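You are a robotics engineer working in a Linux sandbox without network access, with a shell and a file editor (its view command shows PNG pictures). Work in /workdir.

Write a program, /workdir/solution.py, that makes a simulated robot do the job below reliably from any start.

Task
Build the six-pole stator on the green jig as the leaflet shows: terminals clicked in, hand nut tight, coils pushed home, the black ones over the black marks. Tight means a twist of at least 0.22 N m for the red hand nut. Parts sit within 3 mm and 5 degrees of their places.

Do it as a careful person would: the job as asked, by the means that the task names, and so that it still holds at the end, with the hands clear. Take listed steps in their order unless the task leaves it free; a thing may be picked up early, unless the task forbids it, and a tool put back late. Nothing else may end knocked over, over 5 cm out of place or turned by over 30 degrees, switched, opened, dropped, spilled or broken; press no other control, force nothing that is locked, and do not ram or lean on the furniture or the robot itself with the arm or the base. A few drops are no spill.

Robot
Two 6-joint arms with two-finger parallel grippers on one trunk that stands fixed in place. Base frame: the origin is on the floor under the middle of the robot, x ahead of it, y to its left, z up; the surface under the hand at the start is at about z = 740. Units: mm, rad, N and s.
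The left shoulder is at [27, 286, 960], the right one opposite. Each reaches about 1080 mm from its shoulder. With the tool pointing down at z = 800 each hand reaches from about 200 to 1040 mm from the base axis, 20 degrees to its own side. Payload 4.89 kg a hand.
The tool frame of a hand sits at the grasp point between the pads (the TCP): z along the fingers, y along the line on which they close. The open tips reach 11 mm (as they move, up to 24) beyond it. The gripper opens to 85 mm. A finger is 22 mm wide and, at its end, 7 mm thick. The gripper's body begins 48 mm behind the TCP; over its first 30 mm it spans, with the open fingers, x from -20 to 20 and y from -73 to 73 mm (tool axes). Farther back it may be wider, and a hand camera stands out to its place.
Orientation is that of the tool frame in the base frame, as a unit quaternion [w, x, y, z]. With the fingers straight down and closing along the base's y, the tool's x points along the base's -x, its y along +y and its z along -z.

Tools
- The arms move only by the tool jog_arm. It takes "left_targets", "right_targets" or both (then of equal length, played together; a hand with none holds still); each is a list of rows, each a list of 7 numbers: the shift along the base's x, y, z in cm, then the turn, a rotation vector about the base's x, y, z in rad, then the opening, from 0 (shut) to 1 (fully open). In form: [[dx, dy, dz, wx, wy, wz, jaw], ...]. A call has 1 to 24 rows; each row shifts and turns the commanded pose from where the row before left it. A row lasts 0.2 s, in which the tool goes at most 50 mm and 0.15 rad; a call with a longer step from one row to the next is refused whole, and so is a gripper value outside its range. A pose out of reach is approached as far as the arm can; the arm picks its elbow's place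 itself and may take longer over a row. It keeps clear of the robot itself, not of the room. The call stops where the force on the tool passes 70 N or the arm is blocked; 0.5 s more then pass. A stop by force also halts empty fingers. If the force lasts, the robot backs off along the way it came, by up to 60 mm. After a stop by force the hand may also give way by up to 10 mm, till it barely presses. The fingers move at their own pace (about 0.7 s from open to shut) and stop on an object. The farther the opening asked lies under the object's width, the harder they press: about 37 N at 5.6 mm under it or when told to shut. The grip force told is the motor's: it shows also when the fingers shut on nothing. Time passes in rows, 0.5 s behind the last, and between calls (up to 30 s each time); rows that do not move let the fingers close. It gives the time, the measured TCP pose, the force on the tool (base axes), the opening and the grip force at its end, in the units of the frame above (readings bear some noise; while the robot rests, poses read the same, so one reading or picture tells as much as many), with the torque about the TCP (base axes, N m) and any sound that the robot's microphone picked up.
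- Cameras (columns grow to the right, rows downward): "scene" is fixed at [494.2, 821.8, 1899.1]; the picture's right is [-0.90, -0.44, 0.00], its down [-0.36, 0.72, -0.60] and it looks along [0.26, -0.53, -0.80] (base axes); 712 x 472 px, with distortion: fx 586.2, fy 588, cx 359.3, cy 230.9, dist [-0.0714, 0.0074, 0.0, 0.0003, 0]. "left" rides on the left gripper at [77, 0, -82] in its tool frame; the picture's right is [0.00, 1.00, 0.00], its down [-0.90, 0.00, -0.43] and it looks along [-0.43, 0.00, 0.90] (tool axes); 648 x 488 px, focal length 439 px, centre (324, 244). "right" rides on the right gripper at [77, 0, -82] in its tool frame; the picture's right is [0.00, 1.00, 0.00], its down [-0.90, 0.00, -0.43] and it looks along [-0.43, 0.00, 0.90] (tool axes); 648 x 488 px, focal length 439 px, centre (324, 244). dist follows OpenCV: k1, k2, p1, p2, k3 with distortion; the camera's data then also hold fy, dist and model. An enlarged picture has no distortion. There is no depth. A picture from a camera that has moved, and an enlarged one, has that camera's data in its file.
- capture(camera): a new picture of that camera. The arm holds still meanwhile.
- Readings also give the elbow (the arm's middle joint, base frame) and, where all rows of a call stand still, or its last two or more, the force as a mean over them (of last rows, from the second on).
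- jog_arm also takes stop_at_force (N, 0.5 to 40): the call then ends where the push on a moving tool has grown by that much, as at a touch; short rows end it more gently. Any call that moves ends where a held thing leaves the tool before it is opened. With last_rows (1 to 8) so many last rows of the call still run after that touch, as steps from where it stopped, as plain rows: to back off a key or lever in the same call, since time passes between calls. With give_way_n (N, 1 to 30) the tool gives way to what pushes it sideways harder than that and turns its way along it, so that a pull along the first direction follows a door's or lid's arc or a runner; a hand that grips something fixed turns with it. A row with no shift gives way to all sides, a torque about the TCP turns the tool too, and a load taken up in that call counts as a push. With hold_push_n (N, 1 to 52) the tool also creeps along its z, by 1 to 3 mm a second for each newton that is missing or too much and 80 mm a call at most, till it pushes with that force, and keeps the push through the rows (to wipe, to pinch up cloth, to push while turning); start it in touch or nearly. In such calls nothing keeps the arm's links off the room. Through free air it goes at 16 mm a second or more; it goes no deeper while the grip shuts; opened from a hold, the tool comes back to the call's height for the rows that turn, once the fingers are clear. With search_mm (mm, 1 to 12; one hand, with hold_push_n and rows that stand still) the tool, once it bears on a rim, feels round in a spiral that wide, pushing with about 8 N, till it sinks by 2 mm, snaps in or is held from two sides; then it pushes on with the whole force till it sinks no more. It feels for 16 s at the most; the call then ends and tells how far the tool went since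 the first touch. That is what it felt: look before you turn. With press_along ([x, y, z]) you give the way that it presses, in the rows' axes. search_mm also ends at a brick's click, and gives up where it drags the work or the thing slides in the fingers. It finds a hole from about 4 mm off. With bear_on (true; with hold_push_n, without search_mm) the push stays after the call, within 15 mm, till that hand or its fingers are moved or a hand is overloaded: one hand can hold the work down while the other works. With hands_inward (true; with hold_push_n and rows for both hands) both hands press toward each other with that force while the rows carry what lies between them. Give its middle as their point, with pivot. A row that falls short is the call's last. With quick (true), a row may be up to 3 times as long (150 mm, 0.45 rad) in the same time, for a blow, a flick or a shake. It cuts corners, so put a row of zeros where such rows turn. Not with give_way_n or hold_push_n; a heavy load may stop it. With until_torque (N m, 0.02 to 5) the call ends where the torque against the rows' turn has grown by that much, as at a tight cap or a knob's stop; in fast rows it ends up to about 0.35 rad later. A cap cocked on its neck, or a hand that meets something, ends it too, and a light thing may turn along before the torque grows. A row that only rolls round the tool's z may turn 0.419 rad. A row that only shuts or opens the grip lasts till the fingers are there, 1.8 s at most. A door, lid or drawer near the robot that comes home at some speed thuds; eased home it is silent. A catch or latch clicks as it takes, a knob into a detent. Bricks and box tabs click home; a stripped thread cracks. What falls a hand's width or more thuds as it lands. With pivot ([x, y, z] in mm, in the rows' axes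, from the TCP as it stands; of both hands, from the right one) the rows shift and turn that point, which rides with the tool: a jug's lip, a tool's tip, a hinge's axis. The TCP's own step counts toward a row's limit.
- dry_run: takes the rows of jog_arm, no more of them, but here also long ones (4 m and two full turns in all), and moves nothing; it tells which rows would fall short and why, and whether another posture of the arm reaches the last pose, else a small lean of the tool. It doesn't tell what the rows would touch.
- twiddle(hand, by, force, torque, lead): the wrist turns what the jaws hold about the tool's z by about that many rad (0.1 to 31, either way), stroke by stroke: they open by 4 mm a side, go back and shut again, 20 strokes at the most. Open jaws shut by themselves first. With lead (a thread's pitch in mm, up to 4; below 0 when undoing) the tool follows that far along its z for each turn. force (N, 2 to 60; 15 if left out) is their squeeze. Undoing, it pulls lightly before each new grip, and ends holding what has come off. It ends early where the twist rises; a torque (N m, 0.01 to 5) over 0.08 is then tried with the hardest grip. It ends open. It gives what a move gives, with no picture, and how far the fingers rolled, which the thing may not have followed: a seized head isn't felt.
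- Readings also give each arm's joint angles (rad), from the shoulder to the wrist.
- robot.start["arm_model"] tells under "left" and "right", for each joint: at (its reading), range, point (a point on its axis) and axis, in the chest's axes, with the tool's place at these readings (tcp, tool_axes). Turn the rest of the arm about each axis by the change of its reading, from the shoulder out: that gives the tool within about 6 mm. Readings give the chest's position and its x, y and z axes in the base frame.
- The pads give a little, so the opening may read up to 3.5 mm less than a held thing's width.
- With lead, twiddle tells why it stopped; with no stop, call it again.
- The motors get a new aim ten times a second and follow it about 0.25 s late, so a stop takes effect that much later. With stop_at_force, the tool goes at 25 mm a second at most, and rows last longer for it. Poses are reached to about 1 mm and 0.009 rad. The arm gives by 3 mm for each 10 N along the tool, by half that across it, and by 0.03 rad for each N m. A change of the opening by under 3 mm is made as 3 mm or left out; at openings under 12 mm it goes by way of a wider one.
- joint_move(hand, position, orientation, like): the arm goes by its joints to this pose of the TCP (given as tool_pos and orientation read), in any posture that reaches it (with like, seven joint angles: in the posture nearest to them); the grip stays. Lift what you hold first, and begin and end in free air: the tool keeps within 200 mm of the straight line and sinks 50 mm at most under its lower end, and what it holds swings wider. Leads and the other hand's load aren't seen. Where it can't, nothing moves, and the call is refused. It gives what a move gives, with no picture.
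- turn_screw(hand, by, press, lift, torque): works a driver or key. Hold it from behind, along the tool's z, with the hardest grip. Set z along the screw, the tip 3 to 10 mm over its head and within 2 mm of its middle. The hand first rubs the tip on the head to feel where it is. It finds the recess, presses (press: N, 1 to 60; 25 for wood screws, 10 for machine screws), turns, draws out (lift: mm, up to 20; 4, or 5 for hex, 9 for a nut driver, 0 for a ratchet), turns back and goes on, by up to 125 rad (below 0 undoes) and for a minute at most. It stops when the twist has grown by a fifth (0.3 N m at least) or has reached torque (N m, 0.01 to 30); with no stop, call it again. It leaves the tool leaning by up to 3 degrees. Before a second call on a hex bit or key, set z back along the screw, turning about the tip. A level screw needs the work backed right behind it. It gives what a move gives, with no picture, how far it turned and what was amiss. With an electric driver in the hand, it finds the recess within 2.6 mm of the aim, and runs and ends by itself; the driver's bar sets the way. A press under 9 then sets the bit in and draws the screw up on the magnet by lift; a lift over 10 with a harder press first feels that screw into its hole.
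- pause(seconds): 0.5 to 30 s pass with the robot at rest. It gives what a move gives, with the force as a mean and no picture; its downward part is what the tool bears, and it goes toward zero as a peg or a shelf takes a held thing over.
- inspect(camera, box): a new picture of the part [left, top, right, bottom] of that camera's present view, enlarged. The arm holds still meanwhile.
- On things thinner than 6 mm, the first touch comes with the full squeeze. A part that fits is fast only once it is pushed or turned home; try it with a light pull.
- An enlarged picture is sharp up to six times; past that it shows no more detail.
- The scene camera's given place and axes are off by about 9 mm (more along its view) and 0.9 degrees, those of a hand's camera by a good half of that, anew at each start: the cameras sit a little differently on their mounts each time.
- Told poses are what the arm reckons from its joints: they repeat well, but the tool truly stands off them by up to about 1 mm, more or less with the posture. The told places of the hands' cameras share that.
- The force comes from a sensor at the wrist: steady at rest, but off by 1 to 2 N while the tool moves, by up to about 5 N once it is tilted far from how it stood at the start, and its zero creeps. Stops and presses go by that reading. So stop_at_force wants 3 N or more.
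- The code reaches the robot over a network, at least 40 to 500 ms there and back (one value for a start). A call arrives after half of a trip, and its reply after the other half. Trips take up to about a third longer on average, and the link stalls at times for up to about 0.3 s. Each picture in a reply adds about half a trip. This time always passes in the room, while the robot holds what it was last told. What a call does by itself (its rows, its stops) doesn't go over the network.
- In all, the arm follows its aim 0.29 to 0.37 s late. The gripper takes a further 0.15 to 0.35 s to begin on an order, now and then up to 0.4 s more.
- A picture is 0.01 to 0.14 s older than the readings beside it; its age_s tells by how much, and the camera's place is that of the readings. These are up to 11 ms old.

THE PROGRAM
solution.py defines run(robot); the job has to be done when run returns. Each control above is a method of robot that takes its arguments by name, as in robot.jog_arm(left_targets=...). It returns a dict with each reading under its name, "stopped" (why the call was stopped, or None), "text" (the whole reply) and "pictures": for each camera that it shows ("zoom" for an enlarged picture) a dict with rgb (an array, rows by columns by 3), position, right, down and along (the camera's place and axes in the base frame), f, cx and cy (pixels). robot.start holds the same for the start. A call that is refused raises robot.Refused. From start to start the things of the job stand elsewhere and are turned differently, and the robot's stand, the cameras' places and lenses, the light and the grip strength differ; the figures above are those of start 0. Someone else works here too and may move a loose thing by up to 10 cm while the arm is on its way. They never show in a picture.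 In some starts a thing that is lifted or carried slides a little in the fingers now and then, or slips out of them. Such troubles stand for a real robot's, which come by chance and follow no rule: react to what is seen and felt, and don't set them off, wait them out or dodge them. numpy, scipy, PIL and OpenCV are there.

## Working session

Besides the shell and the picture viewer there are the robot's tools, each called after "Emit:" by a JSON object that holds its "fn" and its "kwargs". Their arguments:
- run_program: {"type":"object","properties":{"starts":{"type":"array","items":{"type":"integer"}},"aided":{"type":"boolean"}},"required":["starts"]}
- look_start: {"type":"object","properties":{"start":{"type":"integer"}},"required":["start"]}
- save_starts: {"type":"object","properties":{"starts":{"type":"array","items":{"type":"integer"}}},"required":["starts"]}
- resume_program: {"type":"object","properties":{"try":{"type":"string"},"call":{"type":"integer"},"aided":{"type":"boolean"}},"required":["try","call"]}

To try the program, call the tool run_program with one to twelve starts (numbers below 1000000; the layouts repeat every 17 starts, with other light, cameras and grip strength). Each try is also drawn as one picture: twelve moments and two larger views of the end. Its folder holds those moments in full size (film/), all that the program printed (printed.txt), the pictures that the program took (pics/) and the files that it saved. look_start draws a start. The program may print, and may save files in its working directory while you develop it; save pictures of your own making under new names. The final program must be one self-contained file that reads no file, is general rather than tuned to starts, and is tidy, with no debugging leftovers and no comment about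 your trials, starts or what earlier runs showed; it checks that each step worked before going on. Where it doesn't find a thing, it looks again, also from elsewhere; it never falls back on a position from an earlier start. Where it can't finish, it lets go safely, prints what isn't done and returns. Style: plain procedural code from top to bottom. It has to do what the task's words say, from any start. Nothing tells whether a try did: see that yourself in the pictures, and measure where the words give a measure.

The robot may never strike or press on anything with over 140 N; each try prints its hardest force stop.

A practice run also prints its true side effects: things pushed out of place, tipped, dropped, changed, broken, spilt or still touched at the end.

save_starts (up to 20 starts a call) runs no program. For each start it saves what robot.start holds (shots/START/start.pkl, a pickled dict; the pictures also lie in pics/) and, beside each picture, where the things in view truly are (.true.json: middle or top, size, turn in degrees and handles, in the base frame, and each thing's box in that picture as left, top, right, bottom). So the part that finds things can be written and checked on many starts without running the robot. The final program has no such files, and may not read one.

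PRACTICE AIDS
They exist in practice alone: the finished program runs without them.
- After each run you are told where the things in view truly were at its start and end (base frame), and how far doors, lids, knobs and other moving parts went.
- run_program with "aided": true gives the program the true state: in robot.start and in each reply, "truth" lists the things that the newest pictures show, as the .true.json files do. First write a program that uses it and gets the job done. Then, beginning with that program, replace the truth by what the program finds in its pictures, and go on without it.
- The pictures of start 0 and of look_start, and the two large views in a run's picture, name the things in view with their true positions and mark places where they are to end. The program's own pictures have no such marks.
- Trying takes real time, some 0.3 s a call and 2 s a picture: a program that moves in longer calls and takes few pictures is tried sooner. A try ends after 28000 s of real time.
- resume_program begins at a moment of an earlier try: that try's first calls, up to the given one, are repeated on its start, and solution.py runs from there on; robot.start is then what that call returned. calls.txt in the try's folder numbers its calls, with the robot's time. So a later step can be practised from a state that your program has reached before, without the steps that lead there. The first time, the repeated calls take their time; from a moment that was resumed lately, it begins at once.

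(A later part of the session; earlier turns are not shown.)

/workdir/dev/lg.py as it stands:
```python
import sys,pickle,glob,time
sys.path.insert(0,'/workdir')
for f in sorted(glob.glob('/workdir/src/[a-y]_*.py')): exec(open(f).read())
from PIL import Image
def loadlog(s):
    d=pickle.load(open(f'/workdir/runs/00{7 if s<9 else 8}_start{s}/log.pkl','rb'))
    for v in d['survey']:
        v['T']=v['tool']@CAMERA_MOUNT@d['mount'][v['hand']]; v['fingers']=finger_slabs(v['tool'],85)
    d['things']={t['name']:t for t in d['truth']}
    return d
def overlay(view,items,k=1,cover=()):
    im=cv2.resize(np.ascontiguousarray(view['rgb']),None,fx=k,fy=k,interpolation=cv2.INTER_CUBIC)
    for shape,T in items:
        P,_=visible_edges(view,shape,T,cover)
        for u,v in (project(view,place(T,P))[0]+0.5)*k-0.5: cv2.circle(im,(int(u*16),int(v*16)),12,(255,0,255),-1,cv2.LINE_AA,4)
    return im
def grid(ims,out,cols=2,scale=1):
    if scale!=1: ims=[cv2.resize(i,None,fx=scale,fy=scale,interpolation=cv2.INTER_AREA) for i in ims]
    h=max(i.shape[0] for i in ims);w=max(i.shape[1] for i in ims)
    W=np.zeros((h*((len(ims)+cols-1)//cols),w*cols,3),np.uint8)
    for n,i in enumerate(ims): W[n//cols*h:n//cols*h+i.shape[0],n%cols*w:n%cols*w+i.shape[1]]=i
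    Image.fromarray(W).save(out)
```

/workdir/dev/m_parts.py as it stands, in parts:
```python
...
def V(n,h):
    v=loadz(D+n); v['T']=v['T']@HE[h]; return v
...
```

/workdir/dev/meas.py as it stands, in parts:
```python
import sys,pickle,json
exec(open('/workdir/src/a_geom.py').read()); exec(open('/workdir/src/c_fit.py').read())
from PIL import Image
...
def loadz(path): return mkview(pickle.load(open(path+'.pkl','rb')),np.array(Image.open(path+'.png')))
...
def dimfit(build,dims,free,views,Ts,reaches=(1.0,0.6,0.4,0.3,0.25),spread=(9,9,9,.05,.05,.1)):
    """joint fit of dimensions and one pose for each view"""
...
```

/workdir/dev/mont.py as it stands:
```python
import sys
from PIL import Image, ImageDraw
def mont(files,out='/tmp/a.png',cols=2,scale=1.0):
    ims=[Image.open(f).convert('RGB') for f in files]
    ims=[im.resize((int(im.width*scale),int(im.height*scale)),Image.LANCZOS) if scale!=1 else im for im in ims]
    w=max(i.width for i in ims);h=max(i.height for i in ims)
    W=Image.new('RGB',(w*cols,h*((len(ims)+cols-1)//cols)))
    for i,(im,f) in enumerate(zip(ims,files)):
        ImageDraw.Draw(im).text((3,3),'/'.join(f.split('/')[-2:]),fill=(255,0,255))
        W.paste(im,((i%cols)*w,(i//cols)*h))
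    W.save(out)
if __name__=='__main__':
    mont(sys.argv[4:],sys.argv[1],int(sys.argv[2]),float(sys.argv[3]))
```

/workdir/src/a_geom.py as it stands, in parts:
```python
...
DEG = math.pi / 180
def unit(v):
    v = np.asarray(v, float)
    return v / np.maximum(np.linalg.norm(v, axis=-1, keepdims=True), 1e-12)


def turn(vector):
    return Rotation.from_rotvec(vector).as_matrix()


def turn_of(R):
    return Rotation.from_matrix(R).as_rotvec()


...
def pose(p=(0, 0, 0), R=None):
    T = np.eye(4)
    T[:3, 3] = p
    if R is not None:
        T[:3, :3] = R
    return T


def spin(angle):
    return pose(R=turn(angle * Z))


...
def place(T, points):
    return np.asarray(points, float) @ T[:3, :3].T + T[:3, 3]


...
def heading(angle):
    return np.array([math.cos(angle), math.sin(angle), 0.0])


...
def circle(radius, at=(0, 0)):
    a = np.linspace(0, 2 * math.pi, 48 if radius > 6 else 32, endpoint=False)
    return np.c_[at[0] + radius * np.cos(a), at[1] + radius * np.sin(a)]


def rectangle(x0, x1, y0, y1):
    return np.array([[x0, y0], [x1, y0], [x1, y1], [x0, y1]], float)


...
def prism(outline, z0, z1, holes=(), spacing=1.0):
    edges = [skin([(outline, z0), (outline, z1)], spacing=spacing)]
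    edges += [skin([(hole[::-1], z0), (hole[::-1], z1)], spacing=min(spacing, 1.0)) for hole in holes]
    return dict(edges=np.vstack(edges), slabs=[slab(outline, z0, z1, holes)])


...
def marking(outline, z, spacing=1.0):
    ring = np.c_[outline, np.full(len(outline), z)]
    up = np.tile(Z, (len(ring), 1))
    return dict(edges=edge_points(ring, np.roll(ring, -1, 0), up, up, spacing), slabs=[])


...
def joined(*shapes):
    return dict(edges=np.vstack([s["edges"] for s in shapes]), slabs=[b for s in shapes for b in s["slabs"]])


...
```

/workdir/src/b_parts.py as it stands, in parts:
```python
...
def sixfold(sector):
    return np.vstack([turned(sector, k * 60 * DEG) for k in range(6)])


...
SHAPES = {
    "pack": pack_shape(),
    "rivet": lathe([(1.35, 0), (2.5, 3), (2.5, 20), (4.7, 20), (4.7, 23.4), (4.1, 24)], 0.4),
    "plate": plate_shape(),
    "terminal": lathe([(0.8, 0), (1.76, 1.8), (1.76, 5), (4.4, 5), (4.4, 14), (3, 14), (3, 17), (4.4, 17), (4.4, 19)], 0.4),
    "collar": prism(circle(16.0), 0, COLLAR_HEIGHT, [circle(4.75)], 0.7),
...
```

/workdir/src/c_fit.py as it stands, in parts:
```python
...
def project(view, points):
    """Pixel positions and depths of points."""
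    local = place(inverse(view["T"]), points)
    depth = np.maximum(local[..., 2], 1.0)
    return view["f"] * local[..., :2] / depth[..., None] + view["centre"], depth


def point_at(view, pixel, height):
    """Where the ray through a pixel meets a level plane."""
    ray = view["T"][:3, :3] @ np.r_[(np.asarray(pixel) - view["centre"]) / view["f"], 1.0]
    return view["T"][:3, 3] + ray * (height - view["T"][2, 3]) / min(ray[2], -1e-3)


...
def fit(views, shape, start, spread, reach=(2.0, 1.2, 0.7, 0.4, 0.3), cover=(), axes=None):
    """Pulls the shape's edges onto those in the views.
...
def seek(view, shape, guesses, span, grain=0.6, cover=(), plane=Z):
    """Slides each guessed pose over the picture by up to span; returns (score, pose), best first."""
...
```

View /tmp/a.png

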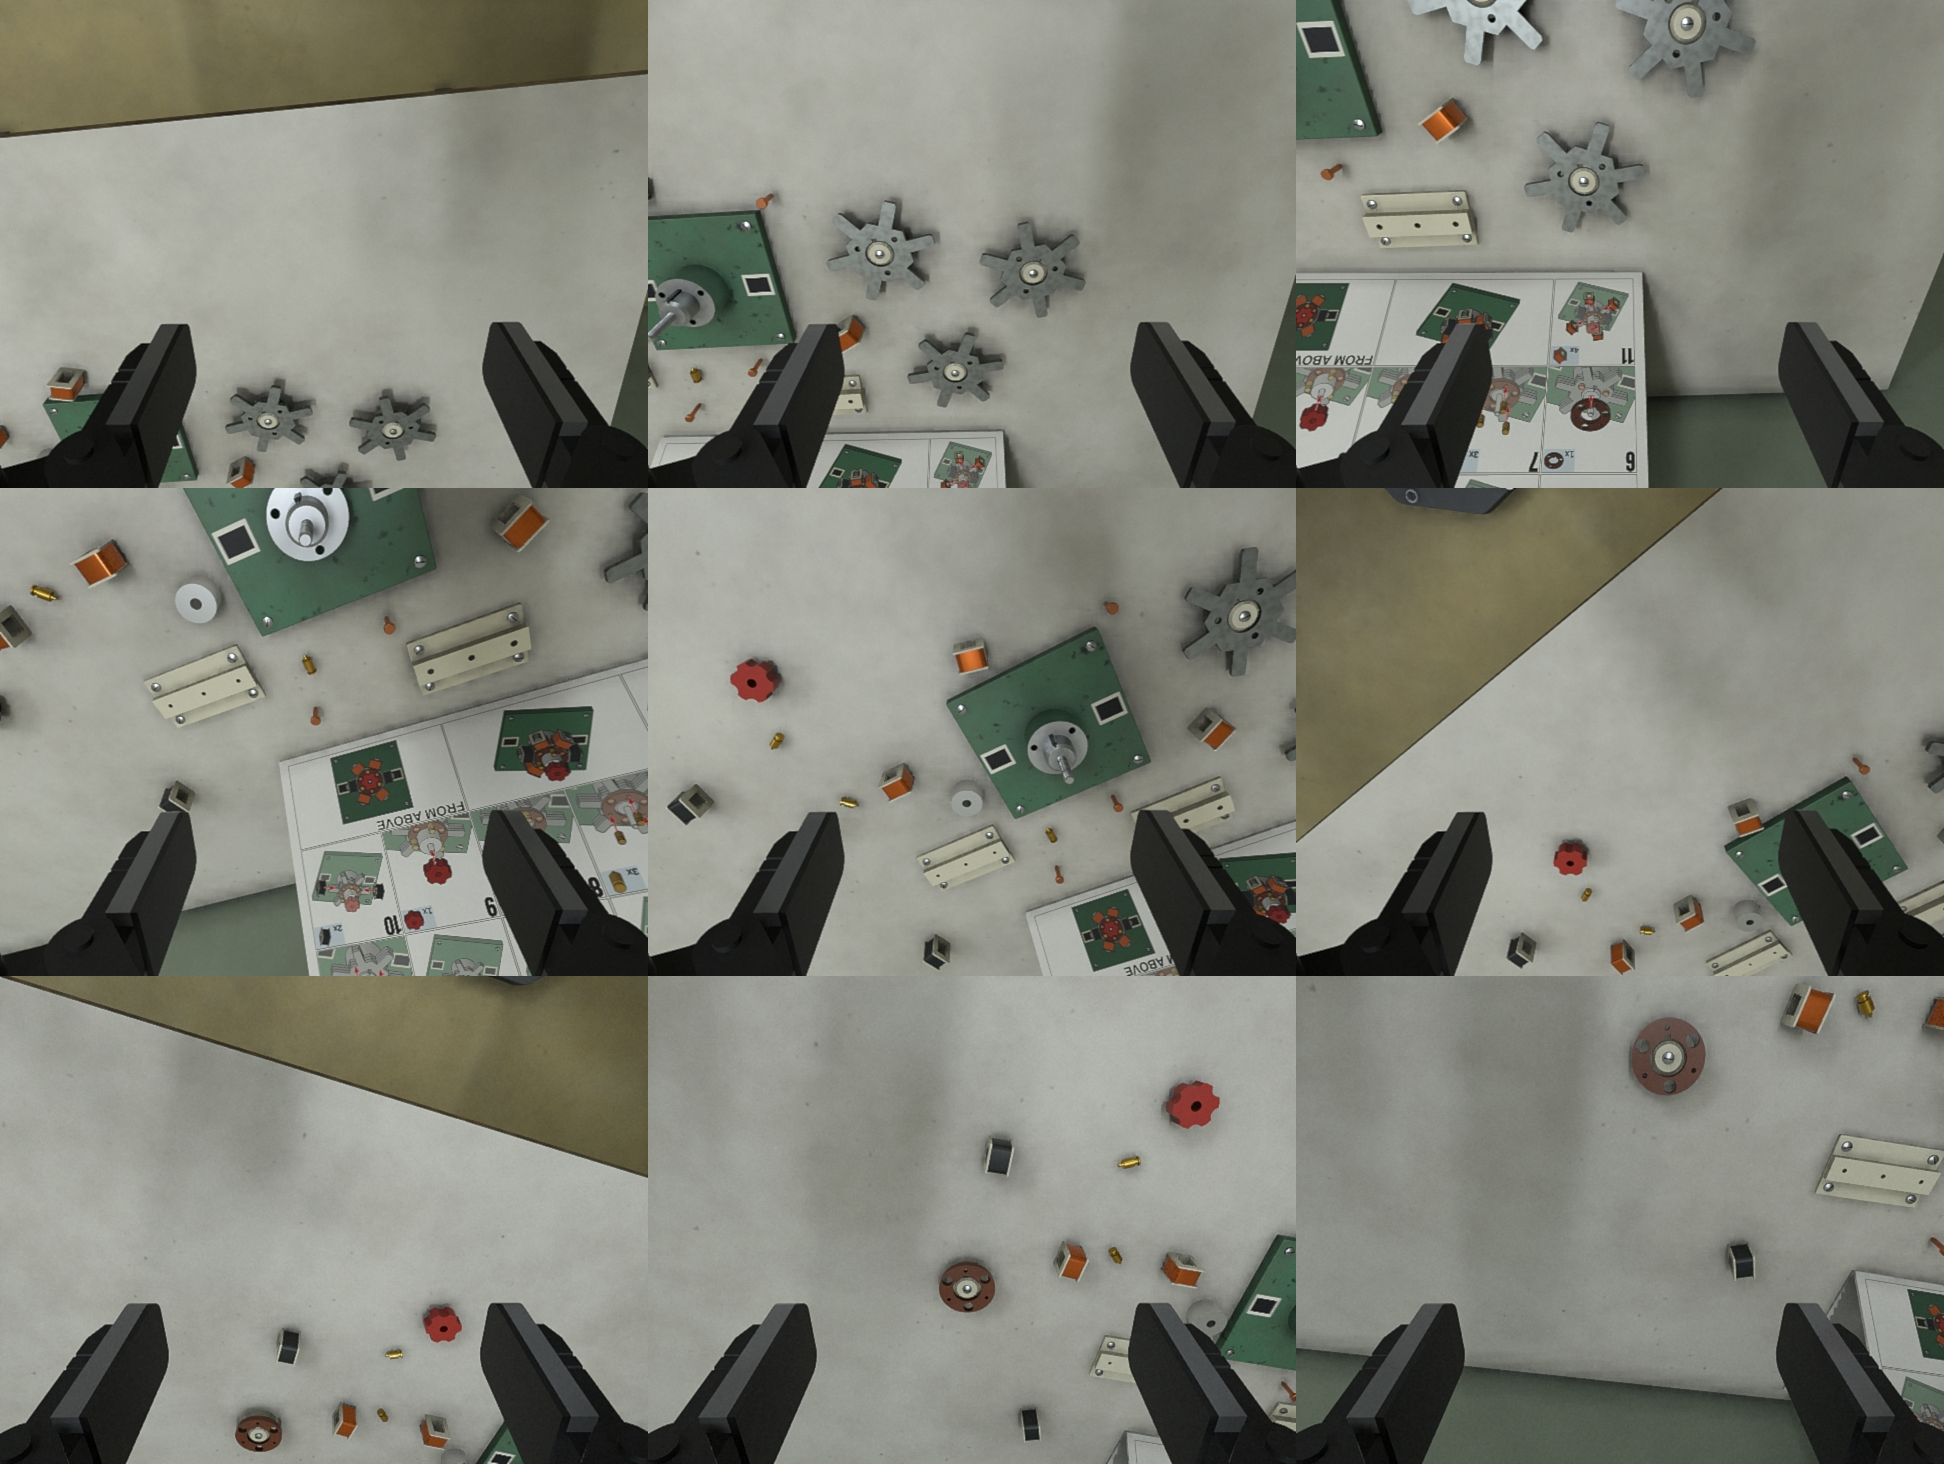

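```bash
cd /workdir && python3 - <<'E'
import json,glob
names=set()
for s in range(17):
    seen={}
    for f in glob.glob(f'shots/{s}/**/*.true.json',recursive=True):
        d=json.load(open(f))
        L=d if isinstance(d,list) else d.get('things',d)
        for t in L:
            names.add(t['name'])
            if 'leaf' in t['name'] or 'rack' in t['name'] or 'jig' in t['name']: seen[t['name']]={k:v for k,v in t.items() if k not in('box','name')}
    print(s,seen)
print(names)
E
ls runs/004_start0; cat runs/007_start0/printed.txt | head -30
```

```text
0 {}
1 {}
2 {}
3 {}
4 {}
5 {}
6 {}
7 {}
8 {}
9 {}
10 {}
11 {}
12 {}
13 {}
14 {}
15 {}
16 {}
{'copper rivet', 'black coil', 'clamp collar', 'terminal plate', 'copper coil', 'brass terminal', 'lamination pack'}
calls.txt
coil_s.pkl
coil_s.png
coil_s2.pkl
coil_s2.png
coil_top.pkl
coil_top.png
collar_s.pkl
collar_s.png
film
film.png
jig_s0.pkl
jig_s0.png
jig_s1.pkl
jig_s1.png
jig_s2.pkl
jig_s2.png
jig_top.pkl
jig_top.png
jig_top2.pkl
jig_top2.png
nut_s.pkl
nut_s.png
nut_top.pkl
nut_top.png
pack_s.pkl
pack_s.png
pack_top.pkl
pack_top.png
pack_top2.pkl
pack_top2.png
pics
plate_s.pkl
plate_s.png
plate_top.pkl
plate_top.png
printed.txt
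rack.pkl
rack.png
rack2.pkl
rack2.png
rivet_s.pkl
rivet_s.png
solution.py
term_top.pkl
term_top.png
right camera: 7 views agree to 0.09 mm
left camera: 7 views agree to 0.13 mm
left [821.   100.76 781.14] [-1.000e-02 -8.000e-02 -8.998e+01] [ -4.6  -1.7 -11.1]
right [821.4   99.65 780.55] [ 1.000e-02 -4.000e-02 -9.003e+01] [-0.   0.9 -0.7]
```

```bash
cd /workdir && python3 - <<'E'
exec(open('/workdir/dev/lg.py').read())
ims=[]
for s in (1,2,3,4,6,9):
    d=loadlog(s); ims+= [d['survey'][k]['rgb'] for k in (2,3,8)]
grid(ims,'/tmp/a.png',3,0.6)
E
python3 dev/mont.py /tmp/b.png 2 1 runs/004_start0/rack.png runs/004_start0/rack2.png runs/004_start0/nut_top.png runs/004_start0/nut_s.png runs/004_start0/pack_s.png runs/004_start0/plate_s.png
```

```text
(no output)
```

View /tmp/a.png

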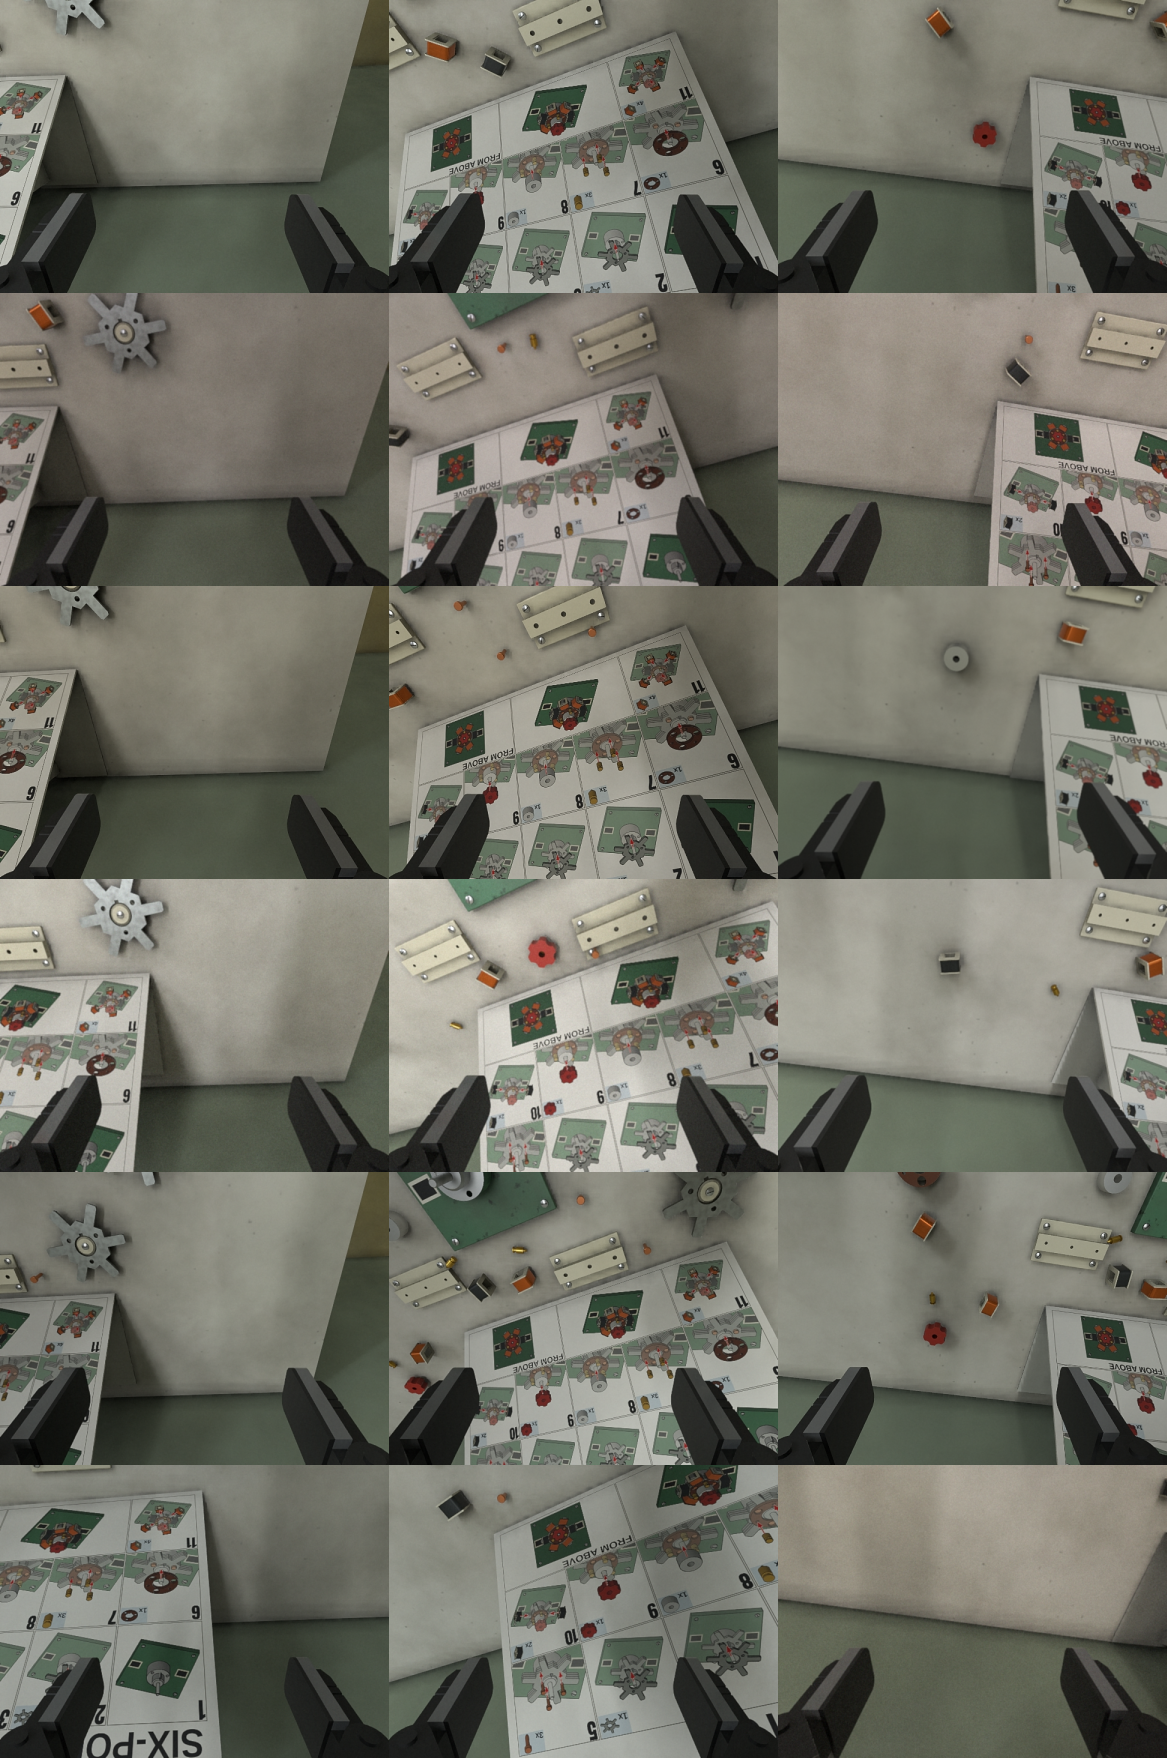

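View /tmp/b.png

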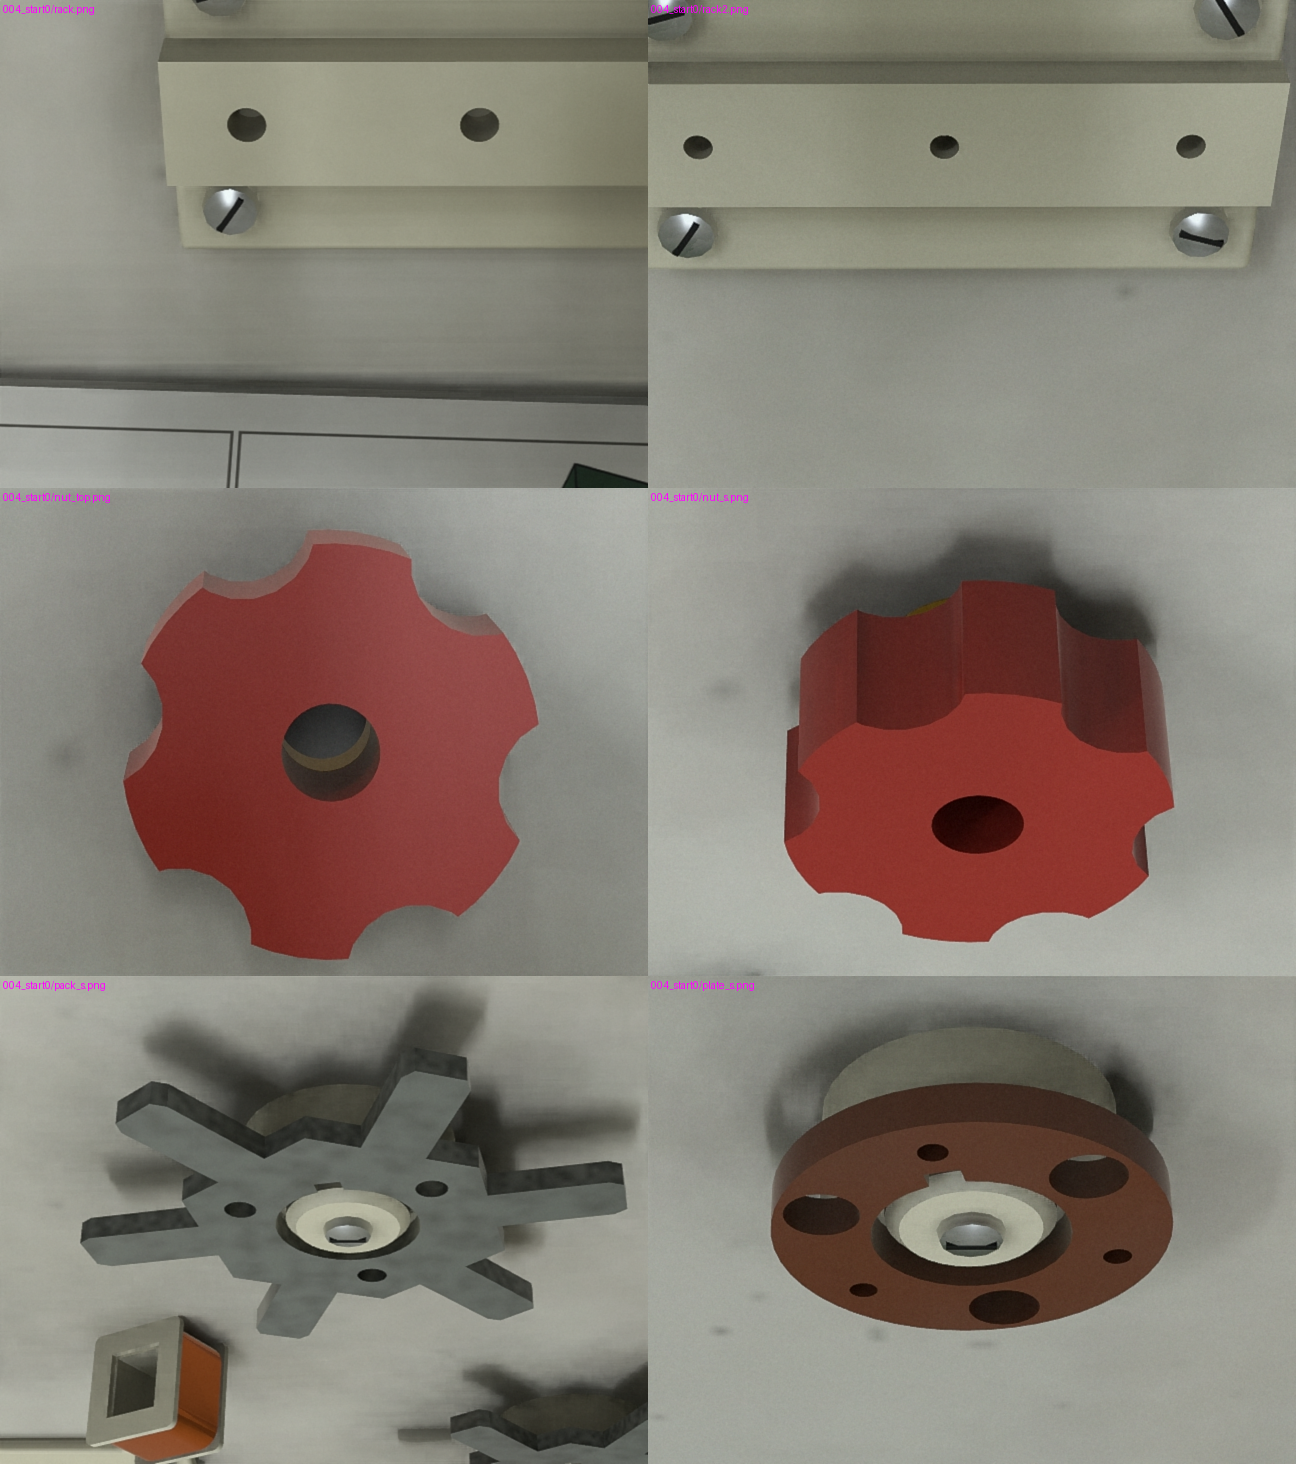

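```bash
cd /workdir && cat > dev/m_leaf.py <<'E'
exec(open('/workdir/dev/lg.py').read())
d=loadlog(0); V=d['survey']
# rectify views on to candidate planes
def tri(obs):
    A=0;b=0
    for v,px in obs:
        r=unit(v['T'][:3,:3]@np.r_[(np.array(px)-v['centre'])/v['f'],1]); M=np.eye(3)-np.outer(r,r); A=A+M; b=b+M@v['T'][:3,3]
    return np.linalg.solve(A,b)
print('bottom left corner',tri([(V[2],(1642-1296,273)),(V[1],(1004-648,430))]),point_at(V[2],(346,273),740.5))
print('bottom right corner',tri([(V[3],(280,762-488)),(V[4],(1027-648,912-488)),(V[8],(1857-1296,1272-976))]))
print('red nut print',tri([(V[3],(437,870-488)),(V[2],(1313-1296,417))]))
d=loadlog(9); V=d['survey']
grid([V[k]['rgb'] for k in (1,2,3,4)],'/tmp/a.png',2)
E
python3 dev/m_leaf.py; grep -i -m3 leaflet -r runs/007_start0 runs/004_start0 start0 --include=*.txt --include=*.json | head
```

```text
bottom left corner [1054.67484436  397.01952056  740.58084873] [1054.72097357  396.25978158  740.5       ]
bottom right corner [1034.39151617  -22.36781731  745.7329813 ]
red nut print [1106.03333382  103.09809896  866.35496928]
```

View /tmp/a.png

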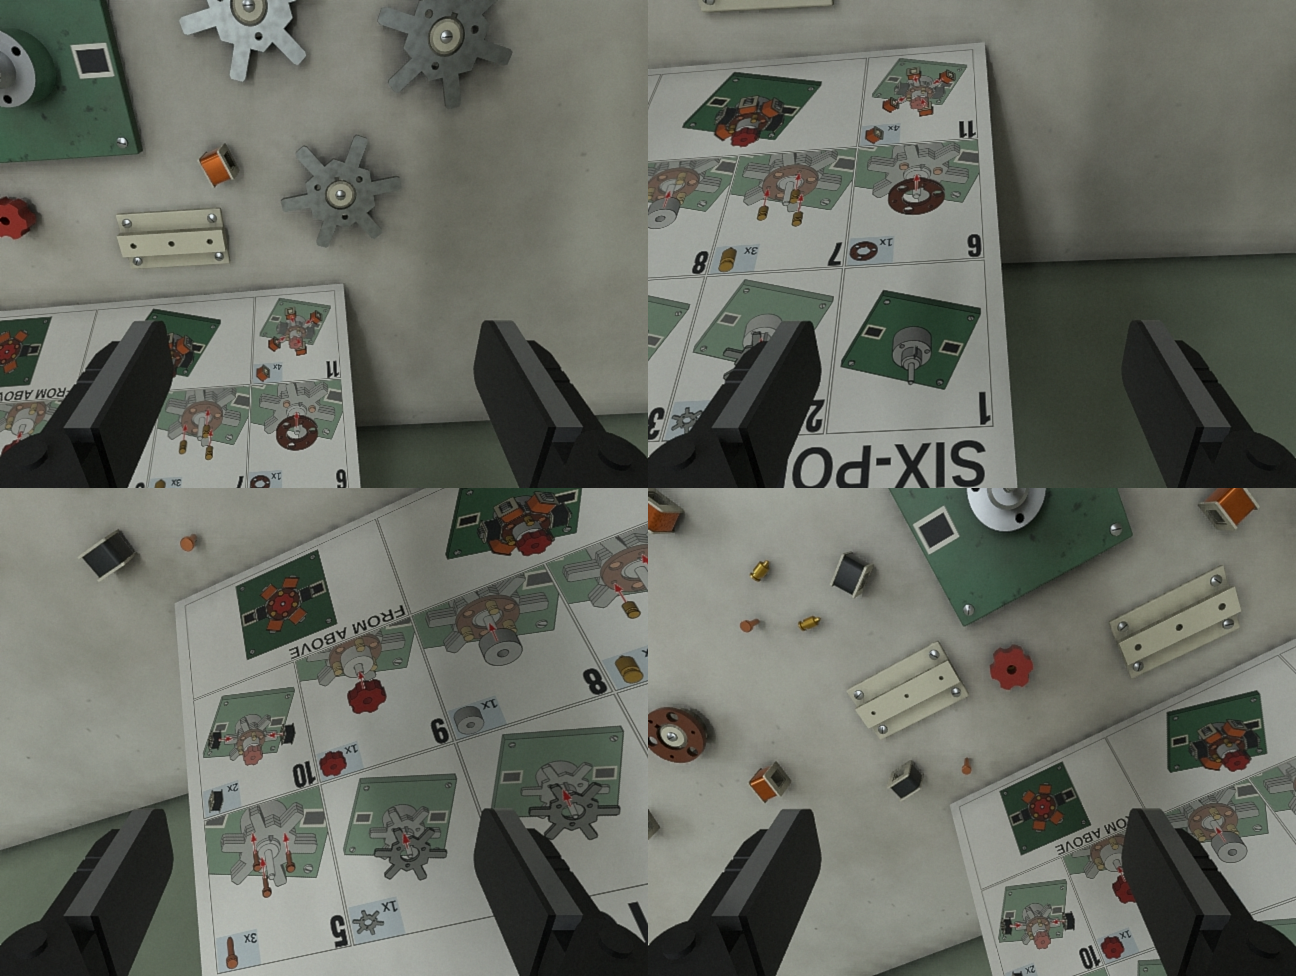

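```bash
cd /workdir && cat > dev/m_leaf.py <<'E'
exec(open('/workdir/dev/lg.py').read())
d=loadlog(9); V=d['survey']
def tri(obs):
    A=0;b=0
    for v,px in obs:
        r=unit(v['T'][:3,:3]@np.r_[(np.array(px)-v['centre'])/v['f'],1]); M=np.eye(3)-np.outer(r,r); A=A+M; b=b+M@v['T'][:3,3]
    return np.linalg.solve(A,b)
a=tri([(V[1],(344,285)),(V[2],(985-648,43))]); b=tri([(V[3],(175,603-488)),(V[4],(950-648,803-488))])
c=tri([(V[3],(367,697-488)),(V[4],(1128-648,890-488))]); e=tri([(V[2],(917-648,197)),(V[1],(297,433))])
print(a,b,c,e,np.linalg.norm(a-b))
u=unit(b-a)
for p in(c,e):
    w=p-a-((p-a)@u)*u; print(np.degrees(np.arcsin(unit(w)[2])))
u=unit(np.r_[(b-a)[:2],0]); back=np.cross(Z,u); w=back*0.5+Z*.866
T=pose((a+b)/2,np.array([u,w,np.cross(u,w)]).T)
xs,ys=np.meshgrid(np.arange(-220,220,.5),np.arange(310,-10,-.5))
ims=[]
for k in(2,3):
    px=project(V[k],place(T,np.dstack([xs,ys,0*xs])))[0].astype(np.float32)
    im=cv2.remap(V[k]['rgb'],px,None,cv2.INTER_CUBIC)
    for x in range(-200,201,50): cv2.putText(im,str(x),(int((x+220)*2),636),0,.4,(255,255,0)); cv2.line(im,(int((x+220)*2),622),(int((x+220)*2),640),(255,255,0))
    ims.append(im)
grid(ims,'/tmp/a.png',2)
E
python3 dev/m_leaf.py; cat dev/m_parts.py | head -40
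```

```text
[838.94758919 395.35485578 748.85035199] [851.39617181 -25.23741391 743.39281835] [915.71949004 106.47493042 867.10626238] [909.03151726 348.2792879  864.20015543] 420.8118453724603
60.792447346250604
59.365598265952634
from meas import *
import inspect
np.set_printoptions(precision=2,suppress=True,linewidth=150)
P6=lambda x:pose(x[:3],turn(np.array(x[3:6])*DEG))
HE={'left':P6([-4.45,-1.85,-10.5,-.58,0,.38]),'right':P6([-.3,1.2,-.8,.25,.06,.05])}
def bore(r,kw,kr):
    a0=math.asin(kw/r); a=np.linspace(-math.pi/2+a0,1.5*math.pi-a0,46)
    return np.vstack([np.c_[r*np.cos(a),r*np.sin(a)],[[-kw,-kr],[kw,-kr]]])
def pack(tip=53,hub=28,pw=6,cl=3,cw=4.5,rb=14,kw=2.5,kr=16.8,rh=21.2,hr=3.1,t=5):
    one=np.array([[hub,-pw],[tip-cl,-pw],[tip,-cw],[tip,cw],[tip-cl,pw],[hub,pw],[hub,hub*math.tan(30*DEG)]])
    return prism(np.vstack([turned(one,k*60*DEG) for k in range(6)]),0,t,[bore(rb,kw,kr)]+[circle(hr,rh*heading(a*DEG)) for a in(90,210,330)])
def plate(R=27.5,rb=13.8,kw=2.4,kr=16.6,rh=21.2,hr=5.2,rt=21.2,tr=2,t=6):
    return prism(circle(R),0,t,[bore(rb,kw,kr)]+[circle(hr,rh*heading(a*DEG)) for a in(90,210,330)]+[circle(tr,rt*heading(a*DEG)) for a in(30,150,270)])
def rivet(r0=1.3,z1=3,r1=2.4,z2=20,r2=4.5,z3=23.3,r3=3.9,z4=24):
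    return lathe([(r0,0),(r1,z1),(r1,z2),(r2,z2),(r2,z3),(r3,z4)],.5)
def term(r0=.8,z1=1.8,r1=1.8,z2=5,r2=4.5,z3=14,r3=3,z4=17,r4=4.5,z5=18.7):
    return lathe([(r0,0),(r1,z1),(r1,z2),(r2,z2),(r2,z3),(r3,z3),(r3,z4),(r4,z4),(r4,z5)],.5)
def collar(R=16,r=4.6,t=20): return prism(circle(R),0,t,[circle(r)])
def nut(R=18,r=4.1,t=14,c=21,cr=6.3):
    a=math.acos((R*R+c*c-cr*cr)/(2*R*c)); b=math.acos((cr*cr+c*c-R*R)/(2*cr*c))
    one=np.vstack([[R*heading(x)[:2] for x in np.linspace(-(30*DEG-a),30*DEG-a,5)],[(c*heading(30*DEG)-cr*heading(30*DEG-x))[:2] for x in np.linspace(-b,b,9)[1:-1][::-1]*-1][::-1]])
    return prism(np.vstack([turned(one,k*60*DEG) for k in range(6)]),0,t,[circle(r)])
def rounded(w,h,r):
    return np.array([[sx*(w-r)+r*math.cos(a),sy*(h-r)+r*math.sin(a)] for k,(sx,sy) in enumerate([(1,1),(-1,1),(-1,-1),(1,-1)]) for a in (np.linspace(0,90,5)+90*k)*DEG])
def coil(L=10,ft=1.5,w=13.5,h=14.5,r=1.5,ww=7.3,wh=8.8,cw=12.5,ch=13.5,cr=4):
    win=[rectangle(-ww,ww,-wh,wh)]
    s=joined(prism(rounded(w,h,r),-L,-L+ft,win),prism(rounded(w,h,r),L-ft,L,win),dict(edges=skin([(rounded(cw,ch,cr),-L+ft),(rounded(cw,ch,cr),L-ft)],(1,-1)),slabs=[slab(rounded(cw,ch,cr),-L+ft,L-ft)]))
    return moved(s,pose(R=np.array([Y,Z,X]).T))
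D='/workdir/runs/004_start0/'
def V(n,h):
    v=loadz(D+n); v['T']=v['T']@HE[h]; return v
jobs=[(pack,[('pack_top','left'),('pack_top2','left'),('pack_s','left')],(790.8,285.8,754.5),-78,['tip']),
(plate,[('plate_top','right'),('plate_s','right')],(855,-260,754.5),-75,[]),
(rivet,[('rivet_s','left')],(732.8,189.8,740.5),0,['z4']),
(term,[('term_top','right')],None,0,[]),
(collar,[('collar_s','right')],(847,-7,740.5),0,[]),
(nut,[('nut_top','right'),('nut_s','right')],(645,-114,746),171,[]),
(coil,[('coil_top','right'),('coil_s','right')],(795,-59,755),180,[])]
ims=[]
if __name__=='__main__':
```

View /tmp/a.png

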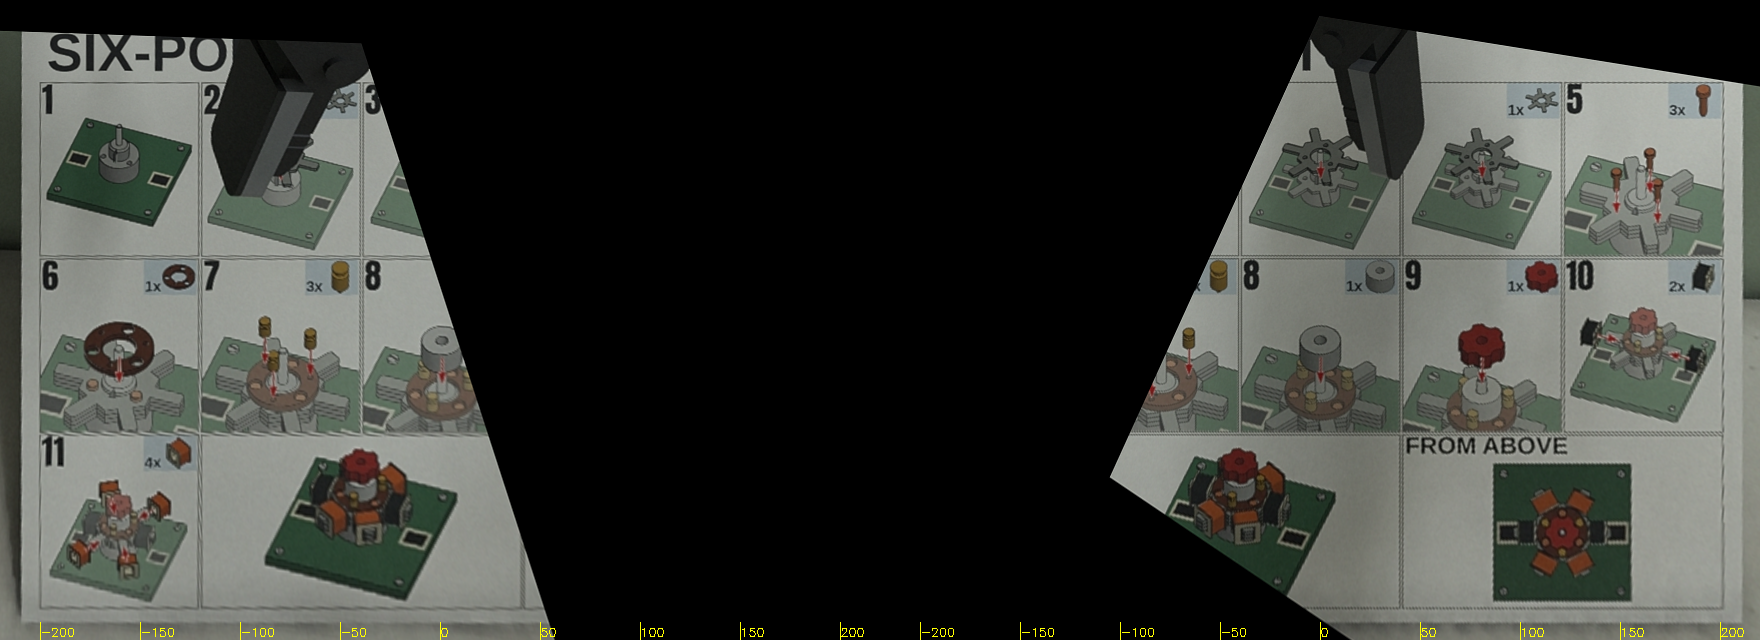

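```bash
cd /workdir && cat > dev/m_rack.py <<'E'
exec(open('/workdir/dev/meas.py').read().replace("exec(open('/workdir/src/a_geom.py').read()); exec(open('/workdir/src/c_fit.py').read())",""))
exec(open('/workdir/dev/lg.py').read())
np.set_printoptions(precision=2,suppress=True,linewidth=150)
P6=lambda x:pose(x[:3],turn(np.array(x[3:6])*DEG))
HE={'left':P6([-4.45,-1.85,-10.5,-.58,0,.38]),'right':P6([-.3,1.2,-.8,.25,.06,.05])}
D='/workdir/runs/004_start0/'
def VV(n,h):
    v=loadz(D+n); v['T']=v['T']@HE[h]; return v
def nut(R=18,r=4.1,t=14,c=21,cr=6.3):
    lobe = 30 * DEG - math.acos((R ** 2 + c ** 2 - cr ** 2) / (2 * R * c))
    half = math.acos((cr ** 2 + c ** 2 - R ** 2) / (2 * cr * c))
    sector = [R * heading(a) for a in np.linspace(-lobe, lobe, 5)]
    sector += [c * heading(30 * DEG) - cr * heading(30 * DEG + a) for a in np.linspace(half, -half, 9)[1:-1]]
    return prism(sixfold(np.array(sector)[:, :2]), -t, 0, [circle(r)], 5)
vs=[VV('nut_top','right'),VV('nut_s','right')]
sh=nut(); T=seek(vs[0],SHAPES['nut'],[pose((645,-114,741))@spin(a*DEG) for a in range(0,60,3)],8,0.3)[0][1]@pose((0,0,20))
T,s=fit(vs,sh,T,(5,5,5,.01,.01,.1)); print(T[:3,3],s)
dims,Ts=dimfit(nut,dict(R=18,r=4.1,t=14,c=21,cr=6.3),['R','r','t','c','cr'],vs,[T,T],spread=(1,1,.2,.01,.01,.1))
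print([t[:3,3] for t in Ts],turn_of(T[:3,:3])/DEG)
ims=[overlay(v,[(nut(**dims),T)]) for v,T in zip(vs,Ts)]
# racks
def tri(obs):
    A=0;b=0
    for v,px in obs:
        r=unit(v['T'][:3,:3]@np.r_[(np.array(px)-v['centre'])/v['f'],1]); M=np.eye(3)-np.outer(r,r); A=A+M; b=b+M@v['T'][:3,3]
    return np.linalg.solve(A,b)
d=loadlog(0); V=d['survey']
print(tri([(V[2],(1417-1296,225)),(V[3],(471,657-488))]),tri([(V[2],(1379-1296,226)),(V[3],(429,671-488))]))
print(tri([(V[8],(1882-1296,1176-976)),(V[3],(203,693-488)),(V[4],(966-648,864-488))]),tri([(V[8],(1844-1296,1171-976)),(V[3],(171,705-488)),(V[4],(940-648,876-488))]))
for k,pp in((2,[(1361,195),(1468,191),(1478,244),(1370,249)]),(3,[(144,678),(239,645),(265,692),(173,727)])):
    print([point_at(V[k],(u%648,v%488),745) for u,v in pp])
grid(ims,'/tmp/a.png',2)
E
python3 dev/m_rack.py
```

```text
[ 645.7  -113.53  761.71] 0.4411764705882353
[np.float64(0.98), np.float64(0.98)]
R=18.49(0.02)  r=4.35(0.01)  t=14.05(0.04)  c=21.41(0.07)  cr=6.40(0.06)
[array([ 645.98, -113.73,  761.76]), array([ 645.8 , -113.75,  761.8 ])] [ 0.09 -0.28 51.29]
[980.83 185.97 754.14] [981.48 148.99 752.53]
[927.13 -49.67 750.45] [928.   -84.59 750.36]
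[array([952.42, 138.3 , 745.  ]), array([952.5 , 237.71, 745.  ]), array([1009.64,  234.9 ,  745.  ]), array([1010.95,  126.65,  745.  ])]
[array([894.81, -94.32, 745.  ]), array([898.35,   2.06, 745.  ]), array([950.18,   1.3 , 745.  ]), array([ 952.45, -101.66,  745.  ])]
```

View /tmp/a.png

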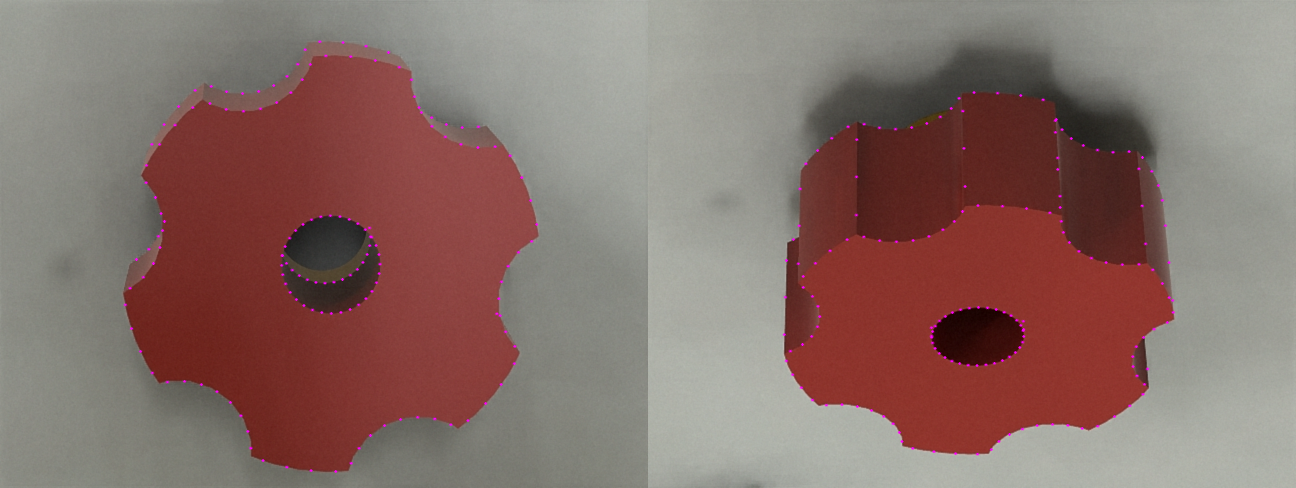

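```bash
cd /workdir && cat > dev/m_rack.py <<'E'
exec(open('/workdir/dev/meas.py').read().replace("exec(open('/workdir/src/a_geom.py').read()); exec(open('/workdir/src/c_fit.py').read())",""))
exec(open('/workdir/dev/lg.py').read())
np.set_printoptions(precision=2,suppress=True,linewidth=150)
P6=lambda x:pose(x[:3],turn(np.array(x[3:6])*DEG))
HE={'left':P6([-4.45,-1.85,-10.5,-.58,0,.38]),'right':P6([-.3,1.2,-.8,.25,.06,.05])}
D='/workdir/runs/004_start0/'
def VV(n,h):
    v=loadz(D+n); v['T']=v['T']@HE[h]; return v
def rack(L=49,W=26,t=5,l=49,w=10,H=20,s=36,r=3):
    return joined(prism(rectangle(-W,W,-L,L),0,t,spacing=2.3),prism(rectangle(-w,w,-l,l),t,H,spacing=2.3),*[marking(circle(r,(0,k*s)),H) for k in(-1,0,1)])
d=loadlog(0); V=d['survey']; ims=[]
for at,vs,r in(((981,185,740.7),[V[2],V[3],VV('rack','left')],3),((925,-50,740.4),[V[3],V[4],V[8],VV('rack2','right')],2)):
    best=None
    for H in range(10,30,2):
        sh=rack(H=H,r=r); T=seek(vs[0],sh,[pose(at)@spin(a*DEG) for a in (-3,0,3)],10,1)[0][1]
        T,s=fit(vs,sh,T,(5,5,.1,.001,.001,.1),(3,2,1.5,1))
        if best is None or s>best[0]: best=(s,H,T)
    print(best[:2]); T=best[2]
    dims,Ts=dimfit(rack,dict(L=49,W=26,t=5,l=49,w=10,H=best[1],s=36,r=r),['L','W','l','w','H','s','r'],vs,[T]*len(vs),(2,1.5,1,1,.6,.5),spread=(.3,.3,.05,.001,.001,.01))
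    print([t[:3,3] for t in Ts])
    ims+=[overlay(v,[(rack(**dims),T)]) for v,T in zip(vs,Ts)][-2:]
grid(ims,'/tmp/a.png',2)
E
python3 dev/m_rack.py
```

```text
(np.float64(0.627208480565371), 14)
[np.float64(0.76), np.float64(0.81), np.float64(0.85)]
L=48.71(0.06)  W=26.39(0.11)  l=49.00(0.06)  w=11.04(0.02)  H=12.97(0.07)  s=35.98(0.05)  r=3.00(0.02)
[array([981.14, 186.  , 740.7 ]), array([981.11, 185.78, 740.7 ]), array([981.06, 185.82, 740.7 ])]
(np.float64(0.5707257072570726), 10)
[np.float64(0.62), np.float64(0.67), np.float64(0.54), np.float64(0.85)]
L=48.52(0.05)  W=24.80(0.09)  l=50.27(0.06)  w=11.30(0.02)  H=6.46(0.12)  s=36.90(0.04)  r=2.17(0.02)
[array([928.63, -49.18, 740.42]), array([930.03, -50.69, 740.47]), array([928.41, -50.44, 740.41]), array([929.91, -50.3 , 740.46])]
```

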